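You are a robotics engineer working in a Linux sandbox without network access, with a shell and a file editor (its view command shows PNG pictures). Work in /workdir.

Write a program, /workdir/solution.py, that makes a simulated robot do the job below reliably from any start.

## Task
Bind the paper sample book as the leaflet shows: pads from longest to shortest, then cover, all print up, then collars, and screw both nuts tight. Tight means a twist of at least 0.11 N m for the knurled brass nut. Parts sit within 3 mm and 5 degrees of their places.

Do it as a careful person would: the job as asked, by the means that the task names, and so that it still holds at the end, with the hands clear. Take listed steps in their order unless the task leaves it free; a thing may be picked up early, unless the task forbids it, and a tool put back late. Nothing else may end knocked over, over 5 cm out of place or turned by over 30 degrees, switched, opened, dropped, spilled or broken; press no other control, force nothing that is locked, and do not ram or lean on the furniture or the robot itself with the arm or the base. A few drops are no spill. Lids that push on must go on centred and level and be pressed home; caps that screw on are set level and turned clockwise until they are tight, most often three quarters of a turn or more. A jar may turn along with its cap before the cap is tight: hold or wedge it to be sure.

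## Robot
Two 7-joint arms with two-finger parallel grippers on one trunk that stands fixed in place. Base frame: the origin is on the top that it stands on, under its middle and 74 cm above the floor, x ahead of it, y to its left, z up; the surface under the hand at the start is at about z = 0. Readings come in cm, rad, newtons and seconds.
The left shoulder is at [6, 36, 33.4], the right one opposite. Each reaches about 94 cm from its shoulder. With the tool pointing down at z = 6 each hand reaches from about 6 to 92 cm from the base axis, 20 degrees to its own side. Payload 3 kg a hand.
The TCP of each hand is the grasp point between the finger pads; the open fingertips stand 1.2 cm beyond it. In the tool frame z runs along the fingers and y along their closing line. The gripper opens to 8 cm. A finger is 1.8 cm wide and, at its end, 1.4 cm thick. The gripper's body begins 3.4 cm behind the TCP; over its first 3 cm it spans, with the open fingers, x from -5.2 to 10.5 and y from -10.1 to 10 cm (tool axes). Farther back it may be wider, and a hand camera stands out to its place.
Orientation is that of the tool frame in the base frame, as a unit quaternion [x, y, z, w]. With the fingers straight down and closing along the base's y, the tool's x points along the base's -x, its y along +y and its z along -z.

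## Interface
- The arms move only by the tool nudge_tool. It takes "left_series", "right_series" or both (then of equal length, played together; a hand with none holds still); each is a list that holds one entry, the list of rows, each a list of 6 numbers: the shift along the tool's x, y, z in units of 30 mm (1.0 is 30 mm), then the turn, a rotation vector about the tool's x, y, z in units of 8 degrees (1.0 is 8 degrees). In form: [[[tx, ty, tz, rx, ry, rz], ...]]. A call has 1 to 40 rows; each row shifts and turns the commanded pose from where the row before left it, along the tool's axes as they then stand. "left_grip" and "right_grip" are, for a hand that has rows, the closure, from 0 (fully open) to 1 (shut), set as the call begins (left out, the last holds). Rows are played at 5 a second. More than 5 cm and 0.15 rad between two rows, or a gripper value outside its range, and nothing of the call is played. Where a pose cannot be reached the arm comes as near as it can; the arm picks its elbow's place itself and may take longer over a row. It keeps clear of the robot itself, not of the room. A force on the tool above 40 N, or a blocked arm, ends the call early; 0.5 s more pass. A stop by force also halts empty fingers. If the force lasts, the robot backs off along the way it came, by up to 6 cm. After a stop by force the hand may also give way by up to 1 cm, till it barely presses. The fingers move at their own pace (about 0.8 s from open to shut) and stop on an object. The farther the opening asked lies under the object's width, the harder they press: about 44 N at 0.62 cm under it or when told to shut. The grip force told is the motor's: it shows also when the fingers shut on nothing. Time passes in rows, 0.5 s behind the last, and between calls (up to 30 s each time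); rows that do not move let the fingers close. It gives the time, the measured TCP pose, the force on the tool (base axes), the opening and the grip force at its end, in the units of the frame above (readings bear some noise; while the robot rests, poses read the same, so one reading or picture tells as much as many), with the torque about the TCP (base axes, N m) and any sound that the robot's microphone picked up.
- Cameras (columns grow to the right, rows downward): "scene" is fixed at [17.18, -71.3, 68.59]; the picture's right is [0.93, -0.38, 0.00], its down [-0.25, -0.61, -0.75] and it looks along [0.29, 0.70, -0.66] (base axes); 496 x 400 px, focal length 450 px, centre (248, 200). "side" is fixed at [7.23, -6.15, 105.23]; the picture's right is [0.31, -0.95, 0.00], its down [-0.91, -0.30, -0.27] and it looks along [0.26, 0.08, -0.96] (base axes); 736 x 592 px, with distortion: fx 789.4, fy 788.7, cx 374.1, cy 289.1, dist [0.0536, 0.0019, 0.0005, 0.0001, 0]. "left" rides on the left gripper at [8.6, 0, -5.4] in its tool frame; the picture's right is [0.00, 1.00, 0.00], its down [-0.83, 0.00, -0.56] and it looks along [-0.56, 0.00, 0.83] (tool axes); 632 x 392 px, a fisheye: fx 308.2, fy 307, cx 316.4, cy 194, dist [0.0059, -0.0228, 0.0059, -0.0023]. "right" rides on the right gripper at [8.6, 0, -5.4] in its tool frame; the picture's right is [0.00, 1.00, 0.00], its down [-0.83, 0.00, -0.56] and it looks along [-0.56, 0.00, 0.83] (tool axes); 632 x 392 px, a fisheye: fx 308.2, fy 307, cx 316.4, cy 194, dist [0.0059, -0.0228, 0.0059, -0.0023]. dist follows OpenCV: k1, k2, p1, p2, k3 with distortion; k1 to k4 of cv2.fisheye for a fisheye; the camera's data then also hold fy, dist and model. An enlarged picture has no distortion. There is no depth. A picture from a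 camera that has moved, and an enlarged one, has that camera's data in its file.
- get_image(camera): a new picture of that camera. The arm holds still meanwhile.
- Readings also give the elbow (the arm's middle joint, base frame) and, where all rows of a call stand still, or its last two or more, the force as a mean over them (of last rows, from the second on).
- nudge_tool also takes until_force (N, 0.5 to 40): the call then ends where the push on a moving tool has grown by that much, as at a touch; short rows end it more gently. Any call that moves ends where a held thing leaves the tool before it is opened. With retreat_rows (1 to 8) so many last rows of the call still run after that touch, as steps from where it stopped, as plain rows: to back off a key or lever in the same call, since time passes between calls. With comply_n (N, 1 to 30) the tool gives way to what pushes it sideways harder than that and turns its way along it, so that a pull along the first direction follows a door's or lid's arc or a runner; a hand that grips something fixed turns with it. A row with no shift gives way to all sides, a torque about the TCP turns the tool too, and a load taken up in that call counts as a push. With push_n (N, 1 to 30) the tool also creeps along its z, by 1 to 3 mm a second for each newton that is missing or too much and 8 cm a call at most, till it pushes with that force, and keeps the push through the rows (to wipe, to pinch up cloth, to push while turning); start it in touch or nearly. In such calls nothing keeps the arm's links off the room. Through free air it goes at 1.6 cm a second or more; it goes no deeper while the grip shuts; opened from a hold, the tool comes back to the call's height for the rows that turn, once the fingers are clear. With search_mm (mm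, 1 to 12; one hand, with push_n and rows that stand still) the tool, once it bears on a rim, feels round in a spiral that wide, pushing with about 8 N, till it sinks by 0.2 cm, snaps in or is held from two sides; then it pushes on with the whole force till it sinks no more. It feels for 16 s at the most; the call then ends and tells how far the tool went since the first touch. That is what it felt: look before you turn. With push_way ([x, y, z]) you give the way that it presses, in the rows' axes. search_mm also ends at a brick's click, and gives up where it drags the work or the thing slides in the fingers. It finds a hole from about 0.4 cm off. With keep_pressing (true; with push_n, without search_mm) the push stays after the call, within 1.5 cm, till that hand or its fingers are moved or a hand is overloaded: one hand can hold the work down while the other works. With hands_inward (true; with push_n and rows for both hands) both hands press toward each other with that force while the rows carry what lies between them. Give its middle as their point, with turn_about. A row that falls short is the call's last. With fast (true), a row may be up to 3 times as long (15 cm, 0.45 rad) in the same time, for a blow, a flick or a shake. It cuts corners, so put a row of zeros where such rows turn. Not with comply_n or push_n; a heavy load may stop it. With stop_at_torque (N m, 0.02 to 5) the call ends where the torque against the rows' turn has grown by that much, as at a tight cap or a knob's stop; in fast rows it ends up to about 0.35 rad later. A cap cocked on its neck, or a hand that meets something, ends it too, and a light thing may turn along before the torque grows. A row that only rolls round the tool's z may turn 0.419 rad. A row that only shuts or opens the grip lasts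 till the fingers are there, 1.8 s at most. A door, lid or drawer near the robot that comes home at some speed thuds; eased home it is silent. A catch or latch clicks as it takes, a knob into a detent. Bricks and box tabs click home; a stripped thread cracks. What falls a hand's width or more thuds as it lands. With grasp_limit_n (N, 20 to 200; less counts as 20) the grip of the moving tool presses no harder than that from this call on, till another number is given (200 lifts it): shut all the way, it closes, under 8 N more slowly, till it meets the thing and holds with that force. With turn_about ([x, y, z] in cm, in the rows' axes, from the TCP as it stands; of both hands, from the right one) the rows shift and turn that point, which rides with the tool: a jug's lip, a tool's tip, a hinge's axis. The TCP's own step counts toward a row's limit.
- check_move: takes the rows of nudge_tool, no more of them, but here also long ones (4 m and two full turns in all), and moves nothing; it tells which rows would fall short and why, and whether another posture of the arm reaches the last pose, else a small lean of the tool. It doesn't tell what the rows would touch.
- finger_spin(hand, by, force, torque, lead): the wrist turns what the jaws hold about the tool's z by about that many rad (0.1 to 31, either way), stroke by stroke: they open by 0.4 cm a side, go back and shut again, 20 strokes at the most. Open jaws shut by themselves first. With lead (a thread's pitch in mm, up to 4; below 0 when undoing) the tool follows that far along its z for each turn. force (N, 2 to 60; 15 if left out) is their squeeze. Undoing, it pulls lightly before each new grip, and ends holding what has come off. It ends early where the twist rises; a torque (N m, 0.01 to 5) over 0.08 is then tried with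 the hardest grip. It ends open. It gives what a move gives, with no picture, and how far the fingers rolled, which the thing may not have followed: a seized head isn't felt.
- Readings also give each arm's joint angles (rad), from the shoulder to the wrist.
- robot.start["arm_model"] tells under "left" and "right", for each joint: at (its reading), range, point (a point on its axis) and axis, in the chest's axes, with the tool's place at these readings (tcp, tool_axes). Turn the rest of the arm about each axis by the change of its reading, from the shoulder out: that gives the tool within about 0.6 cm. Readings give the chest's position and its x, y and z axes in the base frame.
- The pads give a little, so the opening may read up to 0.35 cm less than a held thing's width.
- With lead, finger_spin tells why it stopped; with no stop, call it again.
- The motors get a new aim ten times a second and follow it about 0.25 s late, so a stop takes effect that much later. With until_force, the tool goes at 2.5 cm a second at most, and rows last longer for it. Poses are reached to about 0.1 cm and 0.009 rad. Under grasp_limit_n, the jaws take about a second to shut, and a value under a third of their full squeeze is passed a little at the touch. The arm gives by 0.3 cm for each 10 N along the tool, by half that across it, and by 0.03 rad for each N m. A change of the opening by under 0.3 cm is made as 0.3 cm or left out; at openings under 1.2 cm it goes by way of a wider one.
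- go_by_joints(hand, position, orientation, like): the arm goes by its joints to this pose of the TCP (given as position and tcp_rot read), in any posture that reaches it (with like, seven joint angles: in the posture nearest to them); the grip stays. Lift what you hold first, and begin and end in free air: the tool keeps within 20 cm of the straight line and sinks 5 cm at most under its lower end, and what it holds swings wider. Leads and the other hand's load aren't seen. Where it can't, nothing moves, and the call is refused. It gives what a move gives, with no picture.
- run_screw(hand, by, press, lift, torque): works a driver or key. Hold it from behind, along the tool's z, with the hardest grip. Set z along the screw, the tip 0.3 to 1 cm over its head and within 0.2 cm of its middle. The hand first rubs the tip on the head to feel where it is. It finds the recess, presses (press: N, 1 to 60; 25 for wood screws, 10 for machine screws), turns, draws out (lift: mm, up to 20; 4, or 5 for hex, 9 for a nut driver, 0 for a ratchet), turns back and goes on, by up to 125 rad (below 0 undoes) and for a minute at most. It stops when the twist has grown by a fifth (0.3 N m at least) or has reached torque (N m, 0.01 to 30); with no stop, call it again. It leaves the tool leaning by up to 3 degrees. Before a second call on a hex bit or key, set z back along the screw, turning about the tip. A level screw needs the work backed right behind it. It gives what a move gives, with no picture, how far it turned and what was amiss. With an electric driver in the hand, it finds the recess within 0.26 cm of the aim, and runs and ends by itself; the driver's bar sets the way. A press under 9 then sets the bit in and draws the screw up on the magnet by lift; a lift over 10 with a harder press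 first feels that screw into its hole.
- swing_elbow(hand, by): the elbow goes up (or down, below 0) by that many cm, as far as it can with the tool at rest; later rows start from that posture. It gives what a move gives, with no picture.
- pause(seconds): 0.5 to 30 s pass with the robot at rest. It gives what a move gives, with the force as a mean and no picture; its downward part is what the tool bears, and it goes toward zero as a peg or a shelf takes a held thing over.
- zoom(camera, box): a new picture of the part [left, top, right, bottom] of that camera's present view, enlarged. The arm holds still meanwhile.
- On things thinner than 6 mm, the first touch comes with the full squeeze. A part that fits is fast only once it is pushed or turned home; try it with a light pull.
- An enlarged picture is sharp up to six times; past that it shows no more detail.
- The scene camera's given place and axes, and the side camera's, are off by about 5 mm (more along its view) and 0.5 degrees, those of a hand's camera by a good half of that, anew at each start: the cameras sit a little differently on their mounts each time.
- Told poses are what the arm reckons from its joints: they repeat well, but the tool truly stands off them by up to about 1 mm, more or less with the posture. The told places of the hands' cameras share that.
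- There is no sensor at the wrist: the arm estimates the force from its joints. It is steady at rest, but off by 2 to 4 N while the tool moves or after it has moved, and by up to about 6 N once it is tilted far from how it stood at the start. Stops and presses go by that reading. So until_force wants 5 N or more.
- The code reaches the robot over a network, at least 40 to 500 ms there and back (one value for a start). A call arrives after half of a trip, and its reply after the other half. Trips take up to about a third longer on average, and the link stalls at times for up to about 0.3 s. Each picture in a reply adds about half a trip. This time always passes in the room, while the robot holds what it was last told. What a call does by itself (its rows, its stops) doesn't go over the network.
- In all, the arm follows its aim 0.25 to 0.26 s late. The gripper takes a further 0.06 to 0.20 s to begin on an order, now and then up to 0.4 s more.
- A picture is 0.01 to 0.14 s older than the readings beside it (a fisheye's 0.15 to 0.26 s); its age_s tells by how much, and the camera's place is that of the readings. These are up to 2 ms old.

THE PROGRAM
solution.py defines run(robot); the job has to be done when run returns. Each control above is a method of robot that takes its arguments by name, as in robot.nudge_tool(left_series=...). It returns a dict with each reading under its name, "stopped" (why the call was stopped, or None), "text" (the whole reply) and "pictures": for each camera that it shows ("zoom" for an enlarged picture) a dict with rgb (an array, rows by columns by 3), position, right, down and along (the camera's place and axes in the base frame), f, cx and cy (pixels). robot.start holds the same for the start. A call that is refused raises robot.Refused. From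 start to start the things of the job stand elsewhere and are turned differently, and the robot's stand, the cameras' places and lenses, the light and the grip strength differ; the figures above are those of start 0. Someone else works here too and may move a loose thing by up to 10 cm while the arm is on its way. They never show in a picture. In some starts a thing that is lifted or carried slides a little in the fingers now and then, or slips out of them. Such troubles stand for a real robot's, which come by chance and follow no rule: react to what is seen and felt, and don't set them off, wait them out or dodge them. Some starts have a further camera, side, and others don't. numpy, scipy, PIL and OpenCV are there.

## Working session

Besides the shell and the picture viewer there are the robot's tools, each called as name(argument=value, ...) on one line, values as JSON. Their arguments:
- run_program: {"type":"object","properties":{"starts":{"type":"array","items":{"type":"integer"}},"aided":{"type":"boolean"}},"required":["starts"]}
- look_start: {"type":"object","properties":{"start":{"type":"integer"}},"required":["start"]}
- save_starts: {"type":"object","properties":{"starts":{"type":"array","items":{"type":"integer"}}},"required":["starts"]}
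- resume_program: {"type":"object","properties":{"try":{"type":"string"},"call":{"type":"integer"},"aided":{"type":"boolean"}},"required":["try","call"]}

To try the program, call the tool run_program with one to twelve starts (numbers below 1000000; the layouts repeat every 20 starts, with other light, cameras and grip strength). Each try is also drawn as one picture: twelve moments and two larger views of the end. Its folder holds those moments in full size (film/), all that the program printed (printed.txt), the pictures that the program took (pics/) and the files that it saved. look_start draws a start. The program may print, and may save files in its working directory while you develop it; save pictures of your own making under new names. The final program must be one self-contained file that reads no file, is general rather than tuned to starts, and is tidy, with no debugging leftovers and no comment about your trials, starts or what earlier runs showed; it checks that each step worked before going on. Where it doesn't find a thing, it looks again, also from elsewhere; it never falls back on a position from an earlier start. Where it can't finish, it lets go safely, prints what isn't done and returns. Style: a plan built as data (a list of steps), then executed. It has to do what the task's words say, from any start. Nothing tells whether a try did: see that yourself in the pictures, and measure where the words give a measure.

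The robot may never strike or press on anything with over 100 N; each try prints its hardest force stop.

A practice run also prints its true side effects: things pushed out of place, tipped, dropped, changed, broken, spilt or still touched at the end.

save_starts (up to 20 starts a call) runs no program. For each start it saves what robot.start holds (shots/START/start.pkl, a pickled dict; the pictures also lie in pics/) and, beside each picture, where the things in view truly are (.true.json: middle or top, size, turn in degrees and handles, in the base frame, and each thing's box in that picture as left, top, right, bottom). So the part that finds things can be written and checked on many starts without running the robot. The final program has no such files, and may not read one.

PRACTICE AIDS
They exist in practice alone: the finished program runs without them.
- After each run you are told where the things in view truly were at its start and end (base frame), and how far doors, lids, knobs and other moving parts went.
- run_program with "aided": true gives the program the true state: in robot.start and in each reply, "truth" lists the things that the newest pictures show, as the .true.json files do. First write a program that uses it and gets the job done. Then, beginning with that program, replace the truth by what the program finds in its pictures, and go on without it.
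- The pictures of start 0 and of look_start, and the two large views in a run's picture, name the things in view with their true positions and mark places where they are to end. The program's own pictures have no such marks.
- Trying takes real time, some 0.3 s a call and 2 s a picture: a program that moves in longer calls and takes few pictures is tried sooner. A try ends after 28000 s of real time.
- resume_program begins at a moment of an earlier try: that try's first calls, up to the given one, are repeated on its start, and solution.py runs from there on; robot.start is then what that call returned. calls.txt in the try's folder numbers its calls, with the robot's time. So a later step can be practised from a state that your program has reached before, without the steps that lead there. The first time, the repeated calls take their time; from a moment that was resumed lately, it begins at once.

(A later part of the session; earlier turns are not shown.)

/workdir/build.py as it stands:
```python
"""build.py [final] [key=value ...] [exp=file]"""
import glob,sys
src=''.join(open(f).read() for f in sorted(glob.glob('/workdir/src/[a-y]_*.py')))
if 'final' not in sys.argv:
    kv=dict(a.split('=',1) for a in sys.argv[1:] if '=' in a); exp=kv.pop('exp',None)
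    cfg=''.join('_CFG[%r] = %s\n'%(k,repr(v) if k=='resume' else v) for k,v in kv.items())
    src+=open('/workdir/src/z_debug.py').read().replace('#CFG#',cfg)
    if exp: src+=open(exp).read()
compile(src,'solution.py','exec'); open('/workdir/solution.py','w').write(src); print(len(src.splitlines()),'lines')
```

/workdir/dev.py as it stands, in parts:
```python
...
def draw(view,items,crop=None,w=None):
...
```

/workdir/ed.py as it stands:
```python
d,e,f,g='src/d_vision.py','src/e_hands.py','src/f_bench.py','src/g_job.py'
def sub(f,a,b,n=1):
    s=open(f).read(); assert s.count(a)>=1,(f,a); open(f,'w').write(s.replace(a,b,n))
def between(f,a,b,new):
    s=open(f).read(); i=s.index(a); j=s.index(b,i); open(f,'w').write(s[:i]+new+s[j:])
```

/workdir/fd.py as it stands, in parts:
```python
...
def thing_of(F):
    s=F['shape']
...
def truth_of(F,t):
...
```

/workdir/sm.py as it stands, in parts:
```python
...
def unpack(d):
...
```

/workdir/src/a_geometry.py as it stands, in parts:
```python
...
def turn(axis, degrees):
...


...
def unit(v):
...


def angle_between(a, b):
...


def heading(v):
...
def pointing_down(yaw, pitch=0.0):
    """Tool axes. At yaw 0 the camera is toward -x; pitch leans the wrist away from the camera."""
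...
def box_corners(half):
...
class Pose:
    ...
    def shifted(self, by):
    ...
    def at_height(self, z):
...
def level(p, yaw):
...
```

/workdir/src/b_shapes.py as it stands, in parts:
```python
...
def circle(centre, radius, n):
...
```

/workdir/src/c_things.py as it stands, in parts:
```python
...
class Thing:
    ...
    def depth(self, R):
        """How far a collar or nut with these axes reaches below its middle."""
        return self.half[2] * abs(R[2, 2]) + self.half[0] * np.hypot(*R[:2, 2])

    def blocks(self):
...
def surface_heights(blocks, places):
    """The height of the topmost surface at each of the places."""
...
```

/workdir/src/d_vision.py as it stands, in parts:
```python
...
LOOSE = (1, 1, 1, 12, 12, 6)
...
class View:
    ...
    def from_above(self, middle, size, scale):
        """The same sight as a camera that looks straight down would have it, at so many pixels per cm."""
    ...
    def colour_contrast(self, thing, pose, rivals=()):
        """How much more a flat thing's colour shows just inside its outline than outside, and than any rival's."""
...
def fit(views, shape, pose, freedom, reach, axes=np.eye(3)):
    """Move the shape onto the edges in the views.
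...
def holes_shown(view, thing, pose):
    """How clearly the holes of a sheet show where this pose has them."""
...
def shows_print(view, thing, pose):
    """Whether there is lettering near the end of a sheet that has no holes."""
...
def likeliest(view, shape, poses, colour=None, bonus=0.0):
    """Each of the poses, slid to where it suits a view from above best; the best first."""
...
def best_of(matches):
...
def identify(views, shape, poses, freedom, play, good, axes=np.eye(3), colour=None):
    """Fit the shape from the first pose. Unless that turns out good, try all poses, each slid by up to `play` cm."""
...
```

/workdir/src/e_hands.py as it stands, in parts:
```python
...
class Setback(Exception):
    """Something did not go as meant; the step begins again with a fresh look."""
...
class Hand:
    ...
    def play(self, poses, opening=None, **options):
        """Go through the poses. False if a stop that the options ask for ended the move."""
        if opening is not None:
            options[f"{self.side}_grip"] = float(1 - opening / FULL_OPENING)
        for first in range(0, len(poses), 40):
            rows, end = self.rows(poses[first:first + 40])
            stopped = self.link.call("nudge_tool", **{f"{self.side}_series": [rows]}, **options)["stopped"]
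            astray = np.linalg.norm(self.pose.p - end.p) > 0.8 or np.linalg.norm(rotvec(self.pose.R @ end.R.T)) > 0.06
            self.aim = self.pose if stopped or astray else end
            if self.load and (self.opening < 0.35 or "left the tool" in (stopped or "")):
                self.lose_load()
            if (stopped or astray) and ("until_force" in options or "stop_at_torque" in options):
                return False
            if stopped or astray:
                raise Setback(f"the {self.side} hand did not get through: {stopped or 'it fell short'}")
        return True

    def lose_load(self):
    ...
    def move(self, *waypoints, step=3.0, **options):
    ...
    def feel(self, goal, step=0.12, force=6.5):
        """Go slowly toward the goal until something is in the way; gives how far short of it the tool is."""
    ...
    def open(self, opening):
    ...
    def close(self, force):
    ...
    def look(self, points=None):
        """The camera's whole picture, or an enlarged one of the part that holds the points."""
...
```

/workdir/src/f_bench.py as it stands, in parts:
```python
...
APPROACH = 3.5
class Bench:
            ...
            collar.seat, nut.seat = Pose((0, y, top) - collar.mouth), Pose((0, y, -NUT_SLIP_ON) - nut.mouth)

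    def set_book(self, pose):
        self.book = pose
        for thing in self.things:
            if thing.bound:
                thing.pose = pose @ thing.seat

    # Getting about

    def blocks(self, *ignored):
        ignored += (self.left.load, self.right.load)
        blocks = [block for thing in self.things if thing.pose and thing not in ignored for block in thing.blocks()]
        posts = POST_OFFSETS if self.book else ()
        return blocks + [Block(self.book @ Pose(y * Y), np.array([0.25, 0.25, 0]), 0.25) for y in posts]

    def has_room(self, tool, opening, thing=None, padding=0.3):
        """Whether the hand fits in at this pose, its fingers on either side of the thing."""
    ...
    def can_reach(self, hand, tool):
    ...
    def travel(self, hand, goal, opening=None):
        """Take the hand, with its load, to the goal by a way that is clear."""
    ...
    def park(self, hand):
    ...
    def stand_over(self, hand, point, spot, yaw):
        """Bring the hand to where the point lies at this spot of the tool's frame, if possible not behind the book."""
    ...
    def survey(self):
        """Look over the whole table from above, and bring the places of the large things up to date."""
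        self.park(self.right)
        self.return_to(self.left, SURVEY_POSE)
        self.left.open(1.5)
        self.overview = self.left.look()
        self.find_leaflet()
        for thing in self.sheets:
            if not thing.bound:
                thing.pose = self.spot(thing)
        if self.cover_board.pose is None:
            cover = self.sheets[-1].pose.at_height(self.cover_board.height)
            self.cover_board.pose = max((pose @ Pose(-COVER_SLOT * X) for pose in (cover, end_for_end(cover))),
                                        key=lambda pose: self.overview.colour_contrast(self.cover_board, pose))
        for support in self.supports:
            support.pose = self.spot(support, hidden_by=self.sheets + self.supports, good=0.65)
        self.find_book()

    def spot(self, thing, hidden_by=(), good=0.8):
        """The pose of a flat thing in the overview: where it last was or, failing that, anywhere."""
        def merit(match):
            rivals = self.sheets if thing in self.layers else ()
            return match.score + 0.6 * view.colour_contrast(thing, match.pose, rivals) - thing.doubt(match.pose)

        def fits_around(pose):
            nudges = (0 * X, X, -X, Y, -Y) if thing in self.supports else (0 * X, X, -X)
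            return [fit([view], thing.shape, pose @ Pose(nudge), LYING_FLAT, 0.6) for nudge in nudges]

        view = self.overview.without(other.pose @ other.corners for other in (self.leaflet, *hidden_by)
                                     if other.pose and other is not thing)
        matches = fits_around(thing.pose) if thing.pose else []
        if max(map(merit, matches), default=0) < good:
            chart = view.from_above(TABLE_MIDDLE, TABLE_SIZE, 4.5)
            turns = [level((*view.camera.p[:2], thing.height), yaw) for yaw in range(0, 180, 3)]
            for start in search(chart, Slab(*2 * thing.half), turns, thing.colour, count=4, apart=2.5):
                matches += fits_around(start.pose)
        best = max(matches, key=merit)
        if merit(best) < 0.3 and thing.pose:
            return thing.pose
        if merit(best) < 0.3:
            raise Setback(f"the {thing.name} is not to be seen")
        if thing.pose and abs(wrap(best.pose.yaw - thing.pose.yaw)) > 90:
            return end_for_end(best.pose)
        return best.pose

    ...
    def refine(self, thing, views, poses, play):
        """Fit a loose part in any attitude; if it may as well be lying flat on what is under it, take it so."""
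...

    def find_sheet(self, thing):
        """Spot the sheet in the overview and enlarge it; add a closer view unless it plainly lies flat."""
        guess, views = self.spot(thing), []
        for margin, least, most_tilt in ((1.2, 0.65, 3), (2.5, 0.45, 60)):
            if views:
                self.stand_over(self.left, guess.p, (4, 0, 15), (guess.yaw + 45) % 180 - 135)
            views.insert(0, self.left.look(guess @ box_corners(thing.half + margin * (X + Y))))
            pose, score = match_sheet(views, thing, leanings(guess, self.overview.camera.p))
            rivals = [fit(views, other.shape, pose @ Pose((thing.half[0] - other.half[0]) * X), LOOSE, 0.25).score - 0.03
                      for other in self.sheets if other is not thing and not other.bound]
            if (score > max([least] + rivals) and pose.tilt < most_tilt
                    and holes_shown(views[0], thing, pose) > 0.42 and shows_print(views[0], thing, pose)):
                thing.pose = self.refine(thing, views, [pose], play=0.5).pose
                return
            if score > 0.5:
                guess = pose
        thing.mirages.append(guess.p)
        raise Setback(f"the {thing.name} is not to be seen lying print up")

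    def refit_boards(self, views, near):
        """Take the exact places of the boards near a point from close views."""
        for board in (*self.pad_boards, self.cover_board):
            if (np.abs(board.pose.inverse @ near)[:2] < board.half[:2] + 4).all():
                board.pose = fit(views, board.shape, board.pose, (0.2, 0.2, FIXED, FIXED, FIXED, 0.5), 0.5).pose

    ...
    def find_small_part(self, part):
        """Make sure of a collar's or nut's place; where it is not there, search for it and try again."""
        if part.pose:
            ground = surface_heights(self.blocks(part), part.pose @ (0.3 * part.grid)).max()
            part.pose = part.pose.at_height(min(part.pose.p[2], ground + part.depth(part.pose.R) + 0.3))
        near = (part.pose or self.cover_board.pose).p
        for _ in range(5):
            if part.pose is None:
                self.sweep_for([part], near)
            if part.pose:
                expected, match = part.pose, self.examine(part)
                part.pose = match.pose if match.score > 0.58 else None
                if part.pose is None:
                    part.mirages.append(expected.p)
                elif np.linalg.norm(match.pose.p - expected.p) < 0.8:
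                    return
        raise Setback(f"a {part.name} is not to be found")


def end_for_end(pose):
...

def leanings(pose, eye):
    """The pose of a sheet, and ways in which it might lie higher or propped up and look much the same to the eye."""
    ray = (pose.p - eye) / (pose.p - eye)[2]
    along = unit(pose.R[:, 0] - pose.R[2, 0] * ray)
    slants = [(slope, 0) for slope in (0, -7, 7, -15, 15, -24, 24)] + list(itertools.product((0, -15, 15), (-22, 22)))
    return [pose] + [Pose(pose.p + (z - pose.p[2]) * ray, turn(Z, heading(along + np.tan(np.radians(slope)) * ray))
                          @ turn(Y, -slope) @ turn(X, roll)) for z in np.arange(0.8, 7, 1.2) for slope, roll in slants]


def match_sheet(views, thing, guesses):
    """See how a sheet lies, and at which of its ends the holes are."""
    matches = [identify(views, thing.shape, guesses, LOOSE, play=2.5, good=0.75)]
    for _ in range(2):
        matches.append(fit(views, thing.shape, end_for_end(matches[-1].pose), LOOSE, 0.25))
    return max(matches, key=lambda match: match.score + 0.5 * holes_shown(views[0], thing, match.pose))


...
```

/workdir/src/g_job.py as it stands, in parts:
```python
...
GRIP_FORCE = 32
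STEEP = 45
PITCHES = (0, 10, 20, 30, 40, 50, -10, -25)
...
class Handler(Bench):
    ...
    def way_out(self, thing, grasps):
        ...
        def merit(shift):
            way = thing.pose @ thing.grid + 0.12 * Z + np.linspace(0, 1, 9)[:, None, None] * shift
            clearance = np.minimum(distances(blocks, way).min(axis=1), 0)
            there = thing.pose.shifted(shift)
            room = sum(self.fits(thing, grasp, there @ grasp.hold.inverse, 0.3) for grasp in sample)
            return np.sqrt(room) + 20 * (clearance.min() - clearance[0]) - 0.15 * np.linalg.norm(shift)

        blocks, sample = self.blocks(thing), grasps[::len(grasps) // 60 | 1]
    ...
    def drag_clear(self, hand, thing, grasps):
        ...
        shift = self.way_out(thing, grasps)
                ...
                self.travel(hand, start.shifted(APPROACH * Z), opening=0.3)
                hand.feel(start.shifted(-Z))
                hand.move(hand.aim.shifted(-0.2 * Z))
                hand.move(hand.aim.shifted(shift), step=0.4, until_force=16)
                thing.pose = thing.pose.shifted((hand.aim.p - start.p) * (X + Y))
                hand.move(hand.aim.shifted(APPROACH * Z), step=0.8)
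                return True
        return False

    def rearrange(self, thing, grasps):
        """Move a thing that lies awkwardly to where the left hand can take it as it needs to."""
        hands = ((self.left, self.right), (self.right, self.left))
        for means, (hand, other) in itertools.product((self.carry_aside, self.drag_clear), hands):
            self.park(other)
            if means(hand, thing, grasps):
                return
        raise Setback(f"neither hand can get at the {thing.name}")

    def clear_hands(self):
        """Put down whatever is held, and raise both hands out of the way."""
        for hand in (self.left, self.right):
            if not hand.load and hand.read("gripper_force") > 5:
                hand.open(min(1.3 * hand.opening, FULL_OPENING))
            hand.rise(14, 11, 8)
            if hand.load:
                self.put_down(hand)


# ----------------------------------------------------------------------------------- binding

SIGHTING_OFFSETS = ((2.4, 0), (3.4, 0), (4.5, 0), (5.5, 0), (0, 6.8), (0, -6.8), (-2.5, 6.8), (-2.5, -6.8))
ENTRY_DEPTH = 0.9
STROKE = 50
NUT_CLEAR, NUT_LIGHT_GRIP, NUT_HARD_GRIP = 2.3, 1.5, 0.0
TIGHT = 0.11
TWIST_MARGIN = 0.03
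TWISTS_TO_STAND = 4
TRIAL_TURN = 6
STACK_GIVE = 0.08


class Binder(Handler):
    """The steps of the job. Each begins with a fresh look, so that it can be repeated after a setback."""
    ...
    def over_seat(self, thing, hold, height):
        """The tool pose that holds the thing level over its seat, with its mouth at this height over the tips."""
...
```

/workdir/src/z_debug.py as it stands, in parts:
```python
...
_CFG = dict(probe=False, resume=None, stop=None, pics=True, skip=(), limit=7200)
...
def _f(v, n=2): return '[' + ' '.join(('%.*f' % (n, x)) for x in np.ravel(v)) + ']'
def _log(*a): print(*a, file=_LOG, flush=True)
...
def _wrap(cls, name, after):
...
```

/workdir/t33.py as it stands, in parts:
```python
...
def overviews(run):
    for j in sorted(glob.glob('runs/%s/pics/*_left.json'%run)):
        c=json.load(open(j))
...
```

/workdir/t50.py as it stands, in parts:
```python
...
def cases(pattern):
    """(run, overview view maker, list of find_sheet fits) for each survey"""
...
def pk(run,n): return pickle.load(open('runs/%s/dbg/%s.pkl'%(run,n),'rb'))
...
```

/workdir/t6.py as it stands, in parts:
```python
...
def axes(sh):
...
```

View /tmp/a.png

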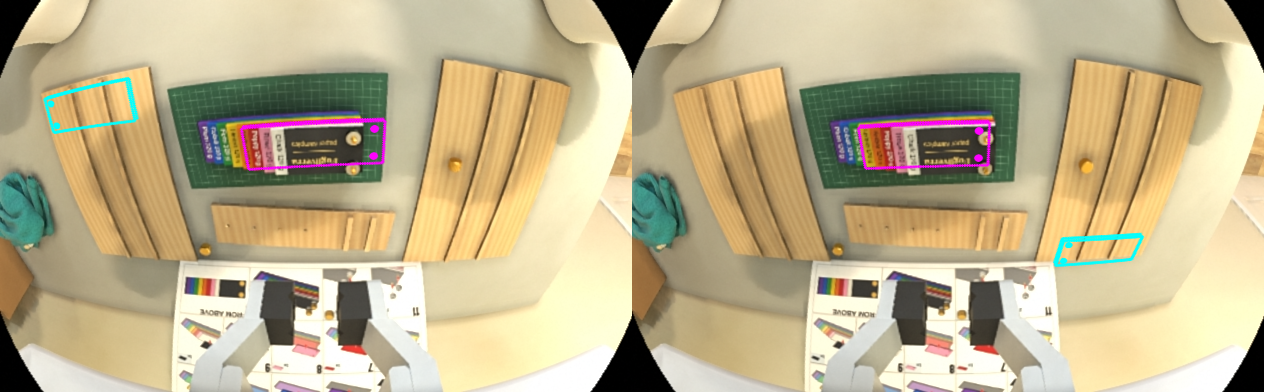

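```bash
cd /workdir; sed -i "s/for j in sorted(glob.glob('runs\/%s\/pics\/\*_left.json'%run)):/for j in sorted(glob.glob('runs\/%s\/pics\/*_left.json'%run),key=lambda j:(len(j),j)):/" t33.py; python3 - <<'EOF'
from ed import *
sub(f,'''        if merit(best) < 0.3 and thing.pose:
''','''        if merit(best) < 0.45 and thing.pose:
''')
sub(f,'''        for thing in self.sheets:
            if not thing.bound:
                thing.pose = self.spot(thing)
''','''        for thing in self.sheets:
            if not thing.bound:
                self.let_fall(thing)
                thing.pose = self.spot(thing)
''')
sub(f,'''    # Getting about
''','''    def ground_under(self, thing, pose):
        return surface_heights(self.blocks(thing), pose @ (0.3 * thing.grid)).max()

    def let_fall(self, thing):
        """A thing that was last known in the air is expected on what lies under that place."""
        if thing.pose:
            resting = self.ground_under(thing, thing.pose) + thing.depth(thing.pose.R)
            thing.pose = thing.pose.at_height(min(thing.pose.p[2], resting + 0.3))

    # Getting about
''')
sub(f,'''        if part.pose:
            ground = surface_heights(self.blocks(part), part.pose @ (0.3 * part.grid)).max()
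            part.pose = part.pose.at_height(min(part.pose.p[2], ground + part.depth(part.pose.R) + 0.3))
''','''        self.let_fall(part)
''')
sub('src/c_things.py','''        """How far a collar or nut with these axes reaches below its middle."""
        return self.half[2] * abs(R[2, 2]) + self.half[0] * np.hypot(*R[:2, 2])
''','''        """How far it reaches below its middle with these axes."""
        if self.is_round:
            return self.half[2] * abs(R[2, 2]) + self.half[0] * np.hypot(*R[:2, 2])
        return self.half @ np.abs(R[2])
''')
between(f,'    def find_sheet(self, thing):','    def refit_boards','''    def find_sheet(self, thing):
        """Spot the sheet in the overview and enlarge it; unless it plainly lies flat, look closely from either side."""
        guess, views = self.spot(thing), []
        for spot, swing, least, most_tilt in ((None, 0, 0.65, 3), ((4, 0, 15), 0, 0.45, 80), ((1, 0, 14), -180, 0.45, 80)):
            if spot:
                self.stand_over(self.left, guess.p, spot, (guess.yaw + 45) % 180 - 135 + swing)
            views = [self.left.look(guess @ box_corners(thing.half + (2.5 if spot else 1.2) * (X + Y))), *views[:1]]
            pose, score = match_sheet(views, thing, leanings(thing, guess, self.overview.camera.p))
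            rivals = [fit(views, other.shape, pose @ Pose((thing.half[0] - other.half[0]) * X), LOOSE, 0.25).score - 0.03
                      for other in self.sheets if other is not thing and not other.bound]
            if (score > max([least] + rivals) and pose.tilt < most_tilt
                    and holes_shown(views[0], thing, pose) > 0.42 and shows_print(views[0], thing, pose)):
                thing.pose = self.refine(thing, views, [pose], play=0.5).pose
                return
            if score > 0.5:
                guess = pose
        thing.mirages.append(guess.p)
        raise Setback(f"the {thing.name} is not to be seen lying print up")

''')
between(f,'def leanings(pose, eye):','def match_sheet','''def leanings(thing, pose, eye):
    """The pose of a sheet, and ways in which it might lie higher or propped up and look much the same to the eye."""
    ray = (pose.p - eye) / (pose.p - eye)[2]
    along = unit(pose.R[:, 0] - pose.R[2, 0] * ray)
    slants = [(slope, 0) for slope in (0, -7, 7, -15, 15, -24, 24, -35, 35, -48, 48, -62, 62)]
    slants += itertools.product((0, -15, 15), (-22, 22, -42, 42, -62, 62))
    turns = [turn(Z, heading(along + np.tan(np.radians(slope)) * ray)) @ turn(Y, -slope) @ turn(X, roll)
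             for slope, roll in slants]
    return [pose] + [Pose(pose.p + (z - pose.p[2]) * ray, R) for z in np.arange(0.8, 7, 1.2) for R in turns
                     if z > thing.depth(R) - 0.7]


''')
sub(f,'identify(views, thing.shape, guesses, LOOSE, play=2.5, good=0.75)]','identify(views, thing.shape, guesses, LOOSE, play=2.5, good=0.75, colour=thing.colour)]')
EOF
cat > t52.py <<'EOF'
from t50 import *
# re-run match_sheet on the stored views, from the stored first guess
for run,o,ns in cases(sys.argv[1]):
  for n in ns:
    F=pk(run,n); t=thing_of(F); T=truth_of(F,t)
    if not T: continue
    g=Pose(*F['extra']['poses'][0])
    if np.linalg.norm((g.p-T['centre'])[:2])>4: continue
    if F['score']>0.75 and T['tilt']<3: continue
    V=[unpack(v) for v in F['views']]; t0=time.time(); L=leanings(t,g,np.array([15.4,0,35.4])); m=match_sheet(V,t,L)
    print(run[-2:],n,t.name[:6],len(V),'T%d'%T['tilt'],'old %.2f e%.1f'%(F['score'],np.linalg.norm(F['pose'][0]-T['centre'])),'new %.2f e%.1f T%.0f'%(m.score,np.linalg.norm(m.pose.p-T['centre']),m.pose.tilt),'h%.2f'%holes_shown(V[0],t,m.pose),shows_print(V[0],t,m.pose),len(L),'%.1fs'%(time.time()-t0),flush=True)
EOF
python3 t52.py '038_start7[135]' & python3 t52.py '038_start[67][069]' > /tmp/o2; wait; cat /tmp/o2
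```

```text
71 019 purple 1 T5 old 0.80 e0.3 new 0.78 e0.3 T4 h0.63 True 111 2.5s
71 020 purple 2 T5 old 0.68 e0.3 new 0.67 e0.3 T4 h0.83 True 111 3.0s
71 062 green  1 T28 old 0.30 e1.8 new 0.30 e0.8 T21 h0.53 True 117 2.2s
71 063 green  2 T28 old 0.26 e0.8 new 0.28 e1.1 T10 h0.37 True 117 2.4s
73 083 red pa 1 T19 old 0.83 e0.1 new 0.79 e0.1 T18 h0.85 True 131 2.0s
73 084 red pa 2 T19 old 0.77 e0.0 new 0.73 e0.0 T19 h0.83 True 131 2.0s
73 116 white  1 T19 old 0.82 e0.2 new 0.81 e0.2 T19 h0.78 True 145 2.0s
73 117 white  2 T19 old 0.56 e0.1 new 0.55 e0.1 T19 h0.89 True 145 2.2s
73 148 cover 1 T0 old 0.75 e0.0 new 0.75 e0.0 T1 h0.82 True 151 1.9s
73 155 cover 1 T0 old 0.75 e0.5 new 0.75 e0.4 T0 h0.75 True 151 2.1s
73 169 cover 1 T0 old 0.74 e0.2 new 0.75 e0.4 T0 h0.74 True 151 2.2s
75 032 green  1 T0 old 0.75 e0.3 new 0.74 e0.3 T1 h0.98 True 117 2.2s
75 064 red pa 1 T0 old 0.75 e0.4 new 0.75 e0.4 T0 h0.96 True 131 0.1s
75 071 red pa 1 T22 old 0.86 e0.2 new 0.84 e0.2 T21 h0.84 True 131 2.0s
75 072 red pa 2 T22 old 0.65 e0.2 new 0.63 e0.2 T21 h0.64 True 131 2.0s
75 103 pink p 1 T18 old 0.88 e0.2 new 0.85 e0.2 T17 h0.83 True 135 1.9s
75 104 pink p 2 T18 old 0.70 e0.2 new 0.69 e0.2 T17 h0.81 True 135 2.0s
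75 119 white  1 T3 old 0.89 e0.1 new 0.88 e0.1 T4 h0.96 True 145 2.1s
75 120 white  2 T3 old 0.70 e0.2 new 0.69 e0.2 T3 h0.91 True 145 2.3s
60 031 blue p 1 T20 old 0.76 e0.8 new 0.75 e0.8 T20 h0.78 True 113 2.4s
60 032 blue p 2 T20 old 0.54 e0.2 new 0.63 e0.1 T20 h0.70 True 113 2.5s
60 047 green  1 T6 old 0.78 e0.3 new 0.76 e0.3 T7 h0.95 True 117 2.3s
60 048 green  2 T6 old 0.68 e0.3 new 0.62 e0.2 T6 h0.97 True 117 2.6s
76 031 blue p 1 T21 old 0.76 e0.3 new 0.73 e0.3 T20 h0.88 True 113 2.2s
76 032 blue p 2 T21 old 0.69 e0.1 new 0.68 e0.1 T21 h0.82 True 113 2.4s
76 075 orange 1 T0 old 0.72 e0.1 new 0.73 e0.2 T5 h0.51 True 125 2.0s
76 086 red pa 1 T0 old 0.70 e0.2 new 0.70 e0.2 T3 h0.96 True 131 2.1s
76 091 red pa 1 T6 old 0.73 e0.3 new 0.63 e0.1 T6 h0.84 True 131 2.0s
76 092 red pa 2 T6 old 0.58 e0.2 new 0.56 e0.1 T6 h0.87 True 131 2.3s
76 097 red pa 1 T6 old 0.64 e0.1 new 0.63 e0.1 T5 h0.86 True 131 2.0s
76 098 red pa 2 T6 old 0.64 e0.1 new 0.64 e0.1 T7 h0.86 True 131 2.3s
76 117 pink p 1 T17 old 0.77 e0.1 new 0.77 e0.1 T17 h0.77 True 135 2.0s
76 118 pink p 2 T17 old 0.74 e0.1 new 0.73 e0.1 T17 h0.78 True 135 2.1s
76 135 white  1 T16 old 0.75 e0.1 new 0.74 e0.1 T15 h0.83 True 145 2.1s
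76 136 white  2 T16 old 0.64 e0.1 new 0.63 e0.2 T14 h0.94 True 145 2.1s
76 164 cover 1 T0 old 0.62 e1.3 new 0.61 e1.3 T3 h0.54 True 151 2.0s
76 165 cover 2 T0 old 0.59 e0.2 new 0.59 e0.2 T2 h0.50 True 151 2.1s
79 019 purple 1 T5 old 0.85 e0.5 new 0.84 e0.5 T5 h0.69 True 111 2.3s
79 020 purple 2 T5 old 0.55 e0.5 new 0.54 e0.5 T5 h0.76 True 111 2.9s
79 025 purple 1 T5 old 0.91 e0.4 new 0.90 e0.4 T5 h0.99 True 111 0.1s
79 026 purple 2 T5 old 0.57 e0.3 new 0.57 e0.3 T5 h0.79 True 111 3.0s
79 043 blue p 1 T12 old 0.57 e0.5 new 0.63 e2.1 T60 h0.99 True 113 2.1s
79 044 blue p 2 T12 old 0.56 e0.4 new 0.55 e0.4 T11 h0.97 True 113 2.6s
79 048 blue p 1 T12 old 0.88 e0.4 new 0.86 e0.4 T12 h0.98 True 113 0.1s
79 049 blue p 2 T12 old 0.60 e0.4 new 0.59 e0.2 T12 h0.90 True 113 2.7s
79 115 red pa 1 T0 old 0.71 e0.5 new 0.71 e0.5 T2 h0.96 True 131 2.0s
```

```bash
cd /workdir; cat > t53.py <<'EOF'
from t50 import *
ims=[]
for run,n in (('038_start71','062'),('038_start71','063'),('038_start79','043')):
    F=pk(run,n); t=thing_of(F); T=truth_of(F,t); g=Pose(*F['extra']['poses'][0]); V=[unpack(v) for v in F['views']]
    m=match_sheet(V,t,leanings(t,g,np.array([15.4,0,35.4]))); print(T, m.pose.p, m.pose.R[:,2])
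    ims+=[cv2.resize(x,(520,330)) for x in (draw(V[0],[(t.shape,m.pose)]),)]
cv2.imwrite('/tmp/a.png',np.hstack(ims))
EOF
python3 t53.py
```

```text
{'name': 'green paper pad', 'centre': [32.6, -10.3, 1.9], 'size': [16.8, 5.6, 0.6], 'yaw': -90.0, 'tilt': 28, 'foot_top_z': [0.3, 3.5]} [ 32.693 -10.095   2.691] [0.355 0.089 0.93 ]
{'name': 'green paper pad', 'centre': [32.6, -10.3, 1.9], 'size': [16.8, 5.6, 0.6], 'yaw': -90.0, 'tilt': 28, 'foot_top_z': [0.3, 3.5]} [32.983 -9.294  2.077] [-0.098  0.144  0.985]
{'name': 'blue paper pad', 'centre': [33.4, -1.1, 1.4], 'size': [18.2, 5.6, 0.6], 'yaw': -98.0, 'tilt': 12, 'foot_top_z': [0.2, 2.5]} [35.19  -2.18   1.705] [ 0.856 -0.103  0.506]
```

View /tmp/a.png

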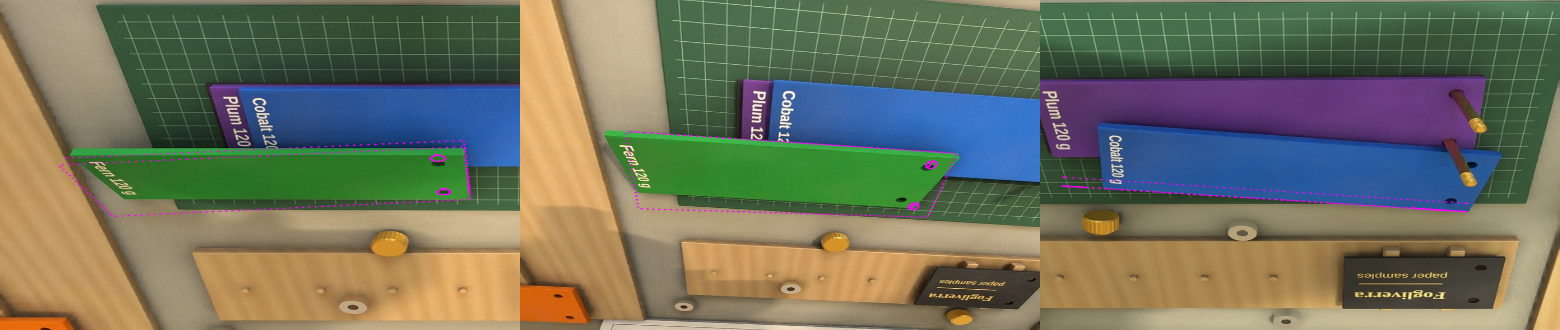

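```bash
cd /workdir; cat > t54.py <<'EOF'
from t50 import *
def ms(views,thing,guesses,mode):
    eye=views[0].camera.p
    G=[g for g in guesses if angle_between(g.R[:,2],eye-g.p)<70]
    size = 2 * (np.linalg.norm(thing.half) + 2.5) + 1
    patch = views[0].from_above(guesses[0].p, (size, size), np.clip(200 / size, 9, 26))
    near = np.zeros(patch.free.shape, np.float32); cv2.circle(near, (len(near) // 2,) * 2, int(2.5 * len(near) / size), 1, -1)
    starts = likeliest(patch, thing.shape, G, thing.colour, bonus=near)[:8]
    out={}
    def merit(m): return m.score+0.5*views[0].colour_contrast(thing,m.pose)
    A=[fit(views,thing.shape,s.pose,LOOSE,0.25) for s in starts]; Bq=[fit(views,thing.shape,s.pose,LOOSE,0.7) for s in starts]
    out['r.25']=best_of(A); out['r.7']=best_of(Bq); out['both']=best_of(A+Bq)
    b=max(A+Bq,key=merit); out['col']=b
    for _ in range(2):
        b=max([b]+[fit(views,thing.shape,b.pose@Pose(R=turn(Z,a)@turn(X,r)),LOOSE,0.5) for a in (-3,0,3) for r in (-10,0,10)],key=merit)
    out['iter']=b
    return out
for run,o,ns in cases(sys.argv[1]):
  for n in ns:
    F=pk(run,n); t=thing_of(F); T=truth_of(F,t)
    if not T: continue
    g=Pose(*F['extra']['poses'][0])
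    if np.linalg.norm((g.p-T['centre'])[:2])>4 or T['tilt']<8: continue
    V=[unpack(v) for v in F['views']]
    for dy in (0,4):
        gg=Pose(g.p,turn(Z,dy)@g.R); L=leanings(t,gg,np.array([15.4,0,35.4])); o=ms(V,t,L,0)
        if dy==0 and min(m.score for m in o.values())>0.5 and max(np.linalg.norm(m.pose.p-T['centre']) for m in o.values())<0.6: continue
        print(run[-2:],n,t.name[:4],len(V),'T%d'%T['tilt'],dy,' '.join('%s %.2f/%.1f/%.0f'%(k,m.score,np.linalg.norm(m.pose.p-T['centre']),m.pose.tilt) for k,m in o.items()),flush=True)
EOF
python3 t54.py '038_start7[135]' & python3 t54.py '038_start[67][069]' > /tmp/o2; wait; cat /tmp/o2
```

```text
71 062 gree 1 T28 0 r.25 0.30/0.8/21 r.7 0.34/0.9/19 both 0.34/0.9/19 col 0.34/0.9/19 iter 0.87/0.3/28
71 062 gree 1 T28 4 r.25 0.24/0.7/17 r.7 0.26/0.7/19 both 0.26/0.7/19 col 0.24/1.1/70 iter 0.45/1.2/83
71 063 gree 2 T28 0 r.25 0.24/1.1/11 r.7 0.33/1.1/23 both 0.33/1.1/23 col 0.33/1.1/23 iter 0.66/0.2/28
71 063 gree 2 T28 4 r.25 0.23/1.4/26 r.7 0.28/2.0/13 both 0.28/2.0/13 col 0.28/1.2/24 iter 0.42/0.4/28
73 083 red  1 T19 4 r.25 0.50/0.3/17 r.7 0.60/0.3/19 both 0.60/0.3/19 col 0.55/2.2/28 iter 0.59/2.2/35
73 084 red  2 T19 4 r.25 0.72/0.0/19 r.7 0.67/0.2/20 both 0.72/0.0/19 col 0.72/0.0/19 iter 0.73/0.0/19
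73 116 whit 1 T19 4 r.25 0.82/0.2/19 r.7 0.82/0.2/19 both 0.82/0.2/19 col 0.82/0.2/19 iter 0.82/0.2/19
73 117 whit 2 T19 4 r.25 0.55/0.1/19 r.7 0.54/0.2/20 both 0.55/0.1/19 col 0.55/0.1/19 iter 0.56/0.1/19
75 071 red  1 T22 4 r.25 0.34/0.3/11 r.7 0.52/0.1/17 both 0.52/0.1/17 col 0.49/1.0/22 iter 0.56/1.4/27
75 072 red  2 T22 4 r.25 0.47/0.6/20 r.7 0.60/0.3/22 both 0.60/0.3/22 col 0.60/0.3/22 iter 0.60/0.3/22
75 103 pink 1 T18 4 r.25 0.42/0.3/12 r.7 0.41/0.6/19 both 0.42/0.3/12 col 0.42/0.3/12 iter 0.85/0.2/17
75 104 pink 2 T18 4 r.25 0.69/0.2/17 r.7 0.69/0.2/17 both 0.69/0.2/17 col 0.69/0.2/17 iter 0.69/0.2/17
60 031 blue 1 T20 0 r.25 0.65/0.7/21 r.7 0.56/1.8/24 both 0.65/0.7/21 col 0.65/0.7/21 iter 0.75/0.8/20
60 031 blue 1 T20 4 r.25 0.38/2.3/36 r.7 0.49/1.1/18 both 0.49/1.1/18 col 0.49/1.1/18 iter 0.49/1.1/18
60 032 blue 2 T20 4 r.25 0.35/1.5/9 r.7 0.54/0.2/20 both 0.54/0.2/20 col 0.54/0.2/20 iter 0.64/0.1/20
76 031 blue 1 T21 4 r.25 0.27/2.4/35 r.7 0.49/0.9/21 both 0.49/0.9/21 col 0.49/0.9/21 iter 0.65/0.8/21
76 032 blue 2 T21 4 r.25 0.46/0.9/14 r.7 0.55/0.3/21 both 0.55/0.3/21 col 0.55/0.3/21 iter 0.68/0.1/21
76 117 pink 1 T17 4 r.25 0.51/1.2/6 r.7 0.49/2.0/17 both 0.51/1.2/6 col 0.41/1.5/34 iter 0.41/1.5/34
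76 118 pink 2 T17 4 r.25 0.72/0.1/17 r.7 0.71/0.1/17 both 0.72/0.1/17 col 0.72/0.1/17 iter 0.72/0.1/17
76 135 whit 1 T16 0 r.25 0.74/0.1/15 r.7 0.54/0.8/16 both 0.74/0.1/15 col 0.74/0.1/15 iter 0.74/0.1/15
76 135 whit 1 T16 4 r.25 0.70/0.3/15 r.7 0.54/0.3/15 both 0.70/0.3/15 col 0.70/0.3/15 iter 0.70/0.3/15
76 136 whit 2 T16 4 r.25 0.64/0.2/14 r.7 0.64/0.2/14 both 0.64/0.2/14 col 0.64/0.2/14 iter 0.64/0.2/14
79 043 blue 1 T12 0 r.25 0.57/0.5/7 r.7 0.79/1.3/10 both 0.79/1.3/10 col 0.79/1.3/10 iter 0.80/1.3/10
79 043 blue 1 T12 4 r.25 0.28/0.5/6 r.7 0.36/0.9/14 both 0.36/0.9/14 col 0.31/0.9/10 iter 0.80/1.3/10
79 044 blue 2 T12 4 r.25 0.31/1.0/13 r.7 0.37/0.3/10 both 0.37/0.3/10 col 0.35/0.9/9 iter 0.62/0.7/11
79 048 blue 1 T12 4 r.25 0.28/0.5/5 r.7 0.86/0.4/12 both 0.86/0.4/12 col 0.86/0.4/12 iter 0.86/0.4/12
79 049 blue 2 T12 4 r.25 0.31/0.4/6 r.7 0.59/0.2/12 both 0.59/0.2/12 col 0.59/0.2/12 iter 0.58/0.4/12
```

```bash
cd /workdir; python3 - <<'EOF'
from ed import *
between(f,'def match_sheet(views, thing, guesses):','def attitudes','''def match_sheet(views, thing, guesses):
    """See how a sheet lies, and at which of its ends the holes are."""
    def shows_face(pose):
        return angle_between(pose.R[:, 2], views[0].camera.p - pose.p) < 72

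    guesses = [guesses[0], *filter(shows_face, guesses[1:])]
    best, before = identify(views, thing.shape, guesses, LOOSE, play=2.5, good=0.75, colour=thing.colour), -1
    while before + 0.01 < best.score < 0.75:
        before = best.score
        nudges = [Pose(R=turn(Z, yaw) @ turn(X, roll)) for yaw in (-3.5, 0, 3.5) for roll in (-10, 0, 10)]
        refits = [fit(views, thing.shape, best.pose @ nudge, LOOSE, 0.55) for nudge in nudges]
        best = best_of([best] + [match for match in refits if shows_face(match.pose)])
    matches = [best]
    for _ in range(2):
        matches.append(fit(views, thing.shape, end_for_end(matches[-1].pose), LOOSE, 0.25))
    return max(matches, key=lambda match: match.score + 0.5 * holes_shown(views[0], thing, match.pose))


''')
EOF
cat > t55.py <<'EOF'
from t50 import *
N=0
for run,o,ns in cases(sys.argv[1]):
  for n in ns:
    F=pk(run,n); t=thing_of(F); T=truth_of(F,t)
    if not T: continue
    g=Pose(*F['extra']['poses'][0])
    if np.linalg.norm((g.p-T['centre'])[:2])>4 or (F['score']>0.75 and T['tilt']<3): continue
    V=[unpack(v) for v in F['views']]
    for dy in (0,4):
        t0=time.time(); gg=Pose(g.p,turn(Z,dy)@g.R); m=match_sheet(V,t,leanings(t,gg,np.array([15.4,0,35.4]))); e=np.linalg.norm(m.pose.p-T['centre']); N+=1
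        if e>0.6 or abs(m.pose.tilt-T['tilt'])>4 or m.score<0.5: print(run[-2:],n,t.name[:4],len(V),'T%d'%T['tilt'],dy,'%.2f/%.1f/%.0f %.1fs'%(m.score,e,m.pose.tilt,time.time()-t0),flush=True)
print(N)
EOF
python3 t55.py '038_start7[135]' & python3 t55.py '038_start[67][069]' > /tmp/o2; wait; cat /tmp/o2
```

```text
71 062 gree 1 T28 4 0.54/2.0/20 2.4s
71 063 gree 2 T28 0 0.35/0.8/17 3.4s
75 032 gree 1 T0 4 0.46/1.8/36 2.6s
38
60 031 blue 1 T20 0 0.75/0.8/20 2.5s
60 031 blue 1 T20 4 0.53/4.9/31 2.7s
60 047 gree 1 T6 4 0.45/1.5/26 2.2s
76 031 blue 1 T21 4 0.38/2.0/39 2.6s
76 032 blue 2 T21 4 0.46/0.9/14 2.7s
76 075 oran 1 T0 0 0.73/0.2/5 2.2s
76 075 oran 1 T0 4 0.55/1.7/2 2.3s
76 117 pink 1 T17 4 0.57/1.0/0 2.3s
76 164 cove 1 T0 0 0.61/1.3/3 2.2s
54
```

```bash
cd /workdir; python3 - <<'EOF'
from ed import *
sub(e,'''            if (stopped or astray) and ("until_force" in options or "stop_at_torque" in options):
''','''            if (stopped or astray) and ("until_force" in options or "push_n" in options):
''')
sub(e,'False if a stop that the options ask for ended the move.','False if the tool, feeling its way as the options ask, did not get to their end.')
sub(g,'''            there = thing.pose.shifted(shift)
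''','''            there = thing.pose.shifted(shift)
            if not thing.is_round:
                there = level(there.p, there.yaw).at_height(self.ground_under(thing, there) + thing.half[2])
''')
between(g,'                hand.feel(start.shifted(-Z))','    def clear_hands','''                hand.feel(start.shifted(-Z))
                hand.move(hand.aim.shifted(shift), step=0.3, push_n=8)
                thing.pose = thing.pose.shifted((hand.aim.p - start.p) * (X + Y))
                hand.move(hand.aim.shifted(APPROACH * Z), step=0.8)
                return True
        return False

    def lay_flat(self, hand, thing, _):
        """Take a sheet that leans on its edge by its faces, stand it clear of its prop and tip it over, print up."""
        outward = unit(thing.pose.R[:, 2] * (X + Y))
        rising = np.sign(thing.pose.R[2, 1]) * thing.half[1] * thing.pose.R[:, 1]
        for offset, swing in itertools.product((0, 0.3, -0.3, 0.6, -0.6, 0.85, -0.85), (-90, 90)):
            middle = thing.pose @ (offset * thing.half[0] * X)
            start = Pose(middle + rising + 0.7 * outward, pointing_down(heading(outward) + swing))
            upright = start.shifted((middle - rising - start.p) * (X + Y))
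            aside = upright.shifted(4.5 * outward)
            if self.has_room(start, 3.6, thing) and self.can_reach(hand, start) and self.can_reach(hand, aside):
                self.travel(hand, start.shifted(APPROACH * Z), opening=3.6)
                if hand.feel(start) > 0.5:
                    raise Setback(f"the fingers landed on the {thing.name}")
                hand.move(upright, step=0.4)
                hand.close(20)
                hand.move(upright.shifted(Z), aside.shifted(Z), step=0.8)
                hand.feel(aside)
                hand.open(3.6)
                tipped = hand.aim.shifted(-3 * outward)
                hand.move(tipped, tipped.shifted(APPROACH * Z), step=0.4)
                thing.pose = level(thing.pose.p + 3.5 * outward, thing.pose.yaw)
                return True
        return False

    def rearrange(self, thing, grasps):
        """Move a thing that lies awkwardly to where the left hand can take it as it needs to."""
        hands = ((self.left, self.right), (self.right, self.left))
        on_edge = not thing.is_round and abs(thing.pose.R[2, 1]) > np.sin(np.radians(STEEP))
        last_resort = self.lay_flat if on_edge else self.drag_clear
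        for means, (hand, other) in itertools.product((self.carry_aside, last_resort), hands):
            self.park(other)
            if means(hand, thing, grasps):
                return
        raise Setback(f"neither hand can get at the {thing.name}")

''')
sub(g,'STEEP = 45','STEEP = 40')
EOF
cat > exp/awk.py <<'EOF'

# practice only: let go of sheets at awkward places around the book, to exercise the recovery
import random
_D = dict(rng=None, done=set())
_slide0 = Binder.slide_on
def _slide(self):
    if _D['rng'] is None: _D['rng'] = random.Random(int(abs(self.book.p[1]) * 1e5) + _CFG.get('seed', 0))
    rng, hand, thing = _D['rng'], self.left, self.left.load
    if not thing.is_round and thing.name not in _D['done'] and rng.random() < _CFG.get('p', 0.6):
        _D['done'].add(thing.name); kind = rng.choice(_CFG.get('where', ['side', 'side', 'side', 'posts', 'posts', 'tail']))
        along, across = dict(side=(rng.uniform(-14, 1), rng.choice((-1, -1, -1, 1)) * rng.uniform(2.7, 5.0)), posts=(rng.uniform(-1, thing.half[0]), rng.uniform(-2.5, 2.5)),
                             tail=(rng.uniform(-20, -10), rng.uniform(-2.5, 2.5)))[kind]
        tool = self.over_seat(thing, hand.hold, 1.0); tool = tool.shifted((self.book @ (along, across, 0) - (tool @ hand.hold).p) * (X + Y))
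        self.travel(hand, tool); hand.load = None
        _log('!! TESTDROP', thing.name, kind, _f((hand.pose @ hand.hold).p))
        hand.open(7.0); hand.load = thing; hand.lose_load()
    return _slide0(self)
Binder.slide_on = _slide
_wrap(Handler, 'lay_flat', lambda b, a, r, dt: _log('  lay_flat', r))
EOF
python3 build.py stop=10 exp=exp/awk.py limit=4000
```

```text
1993 lines
```

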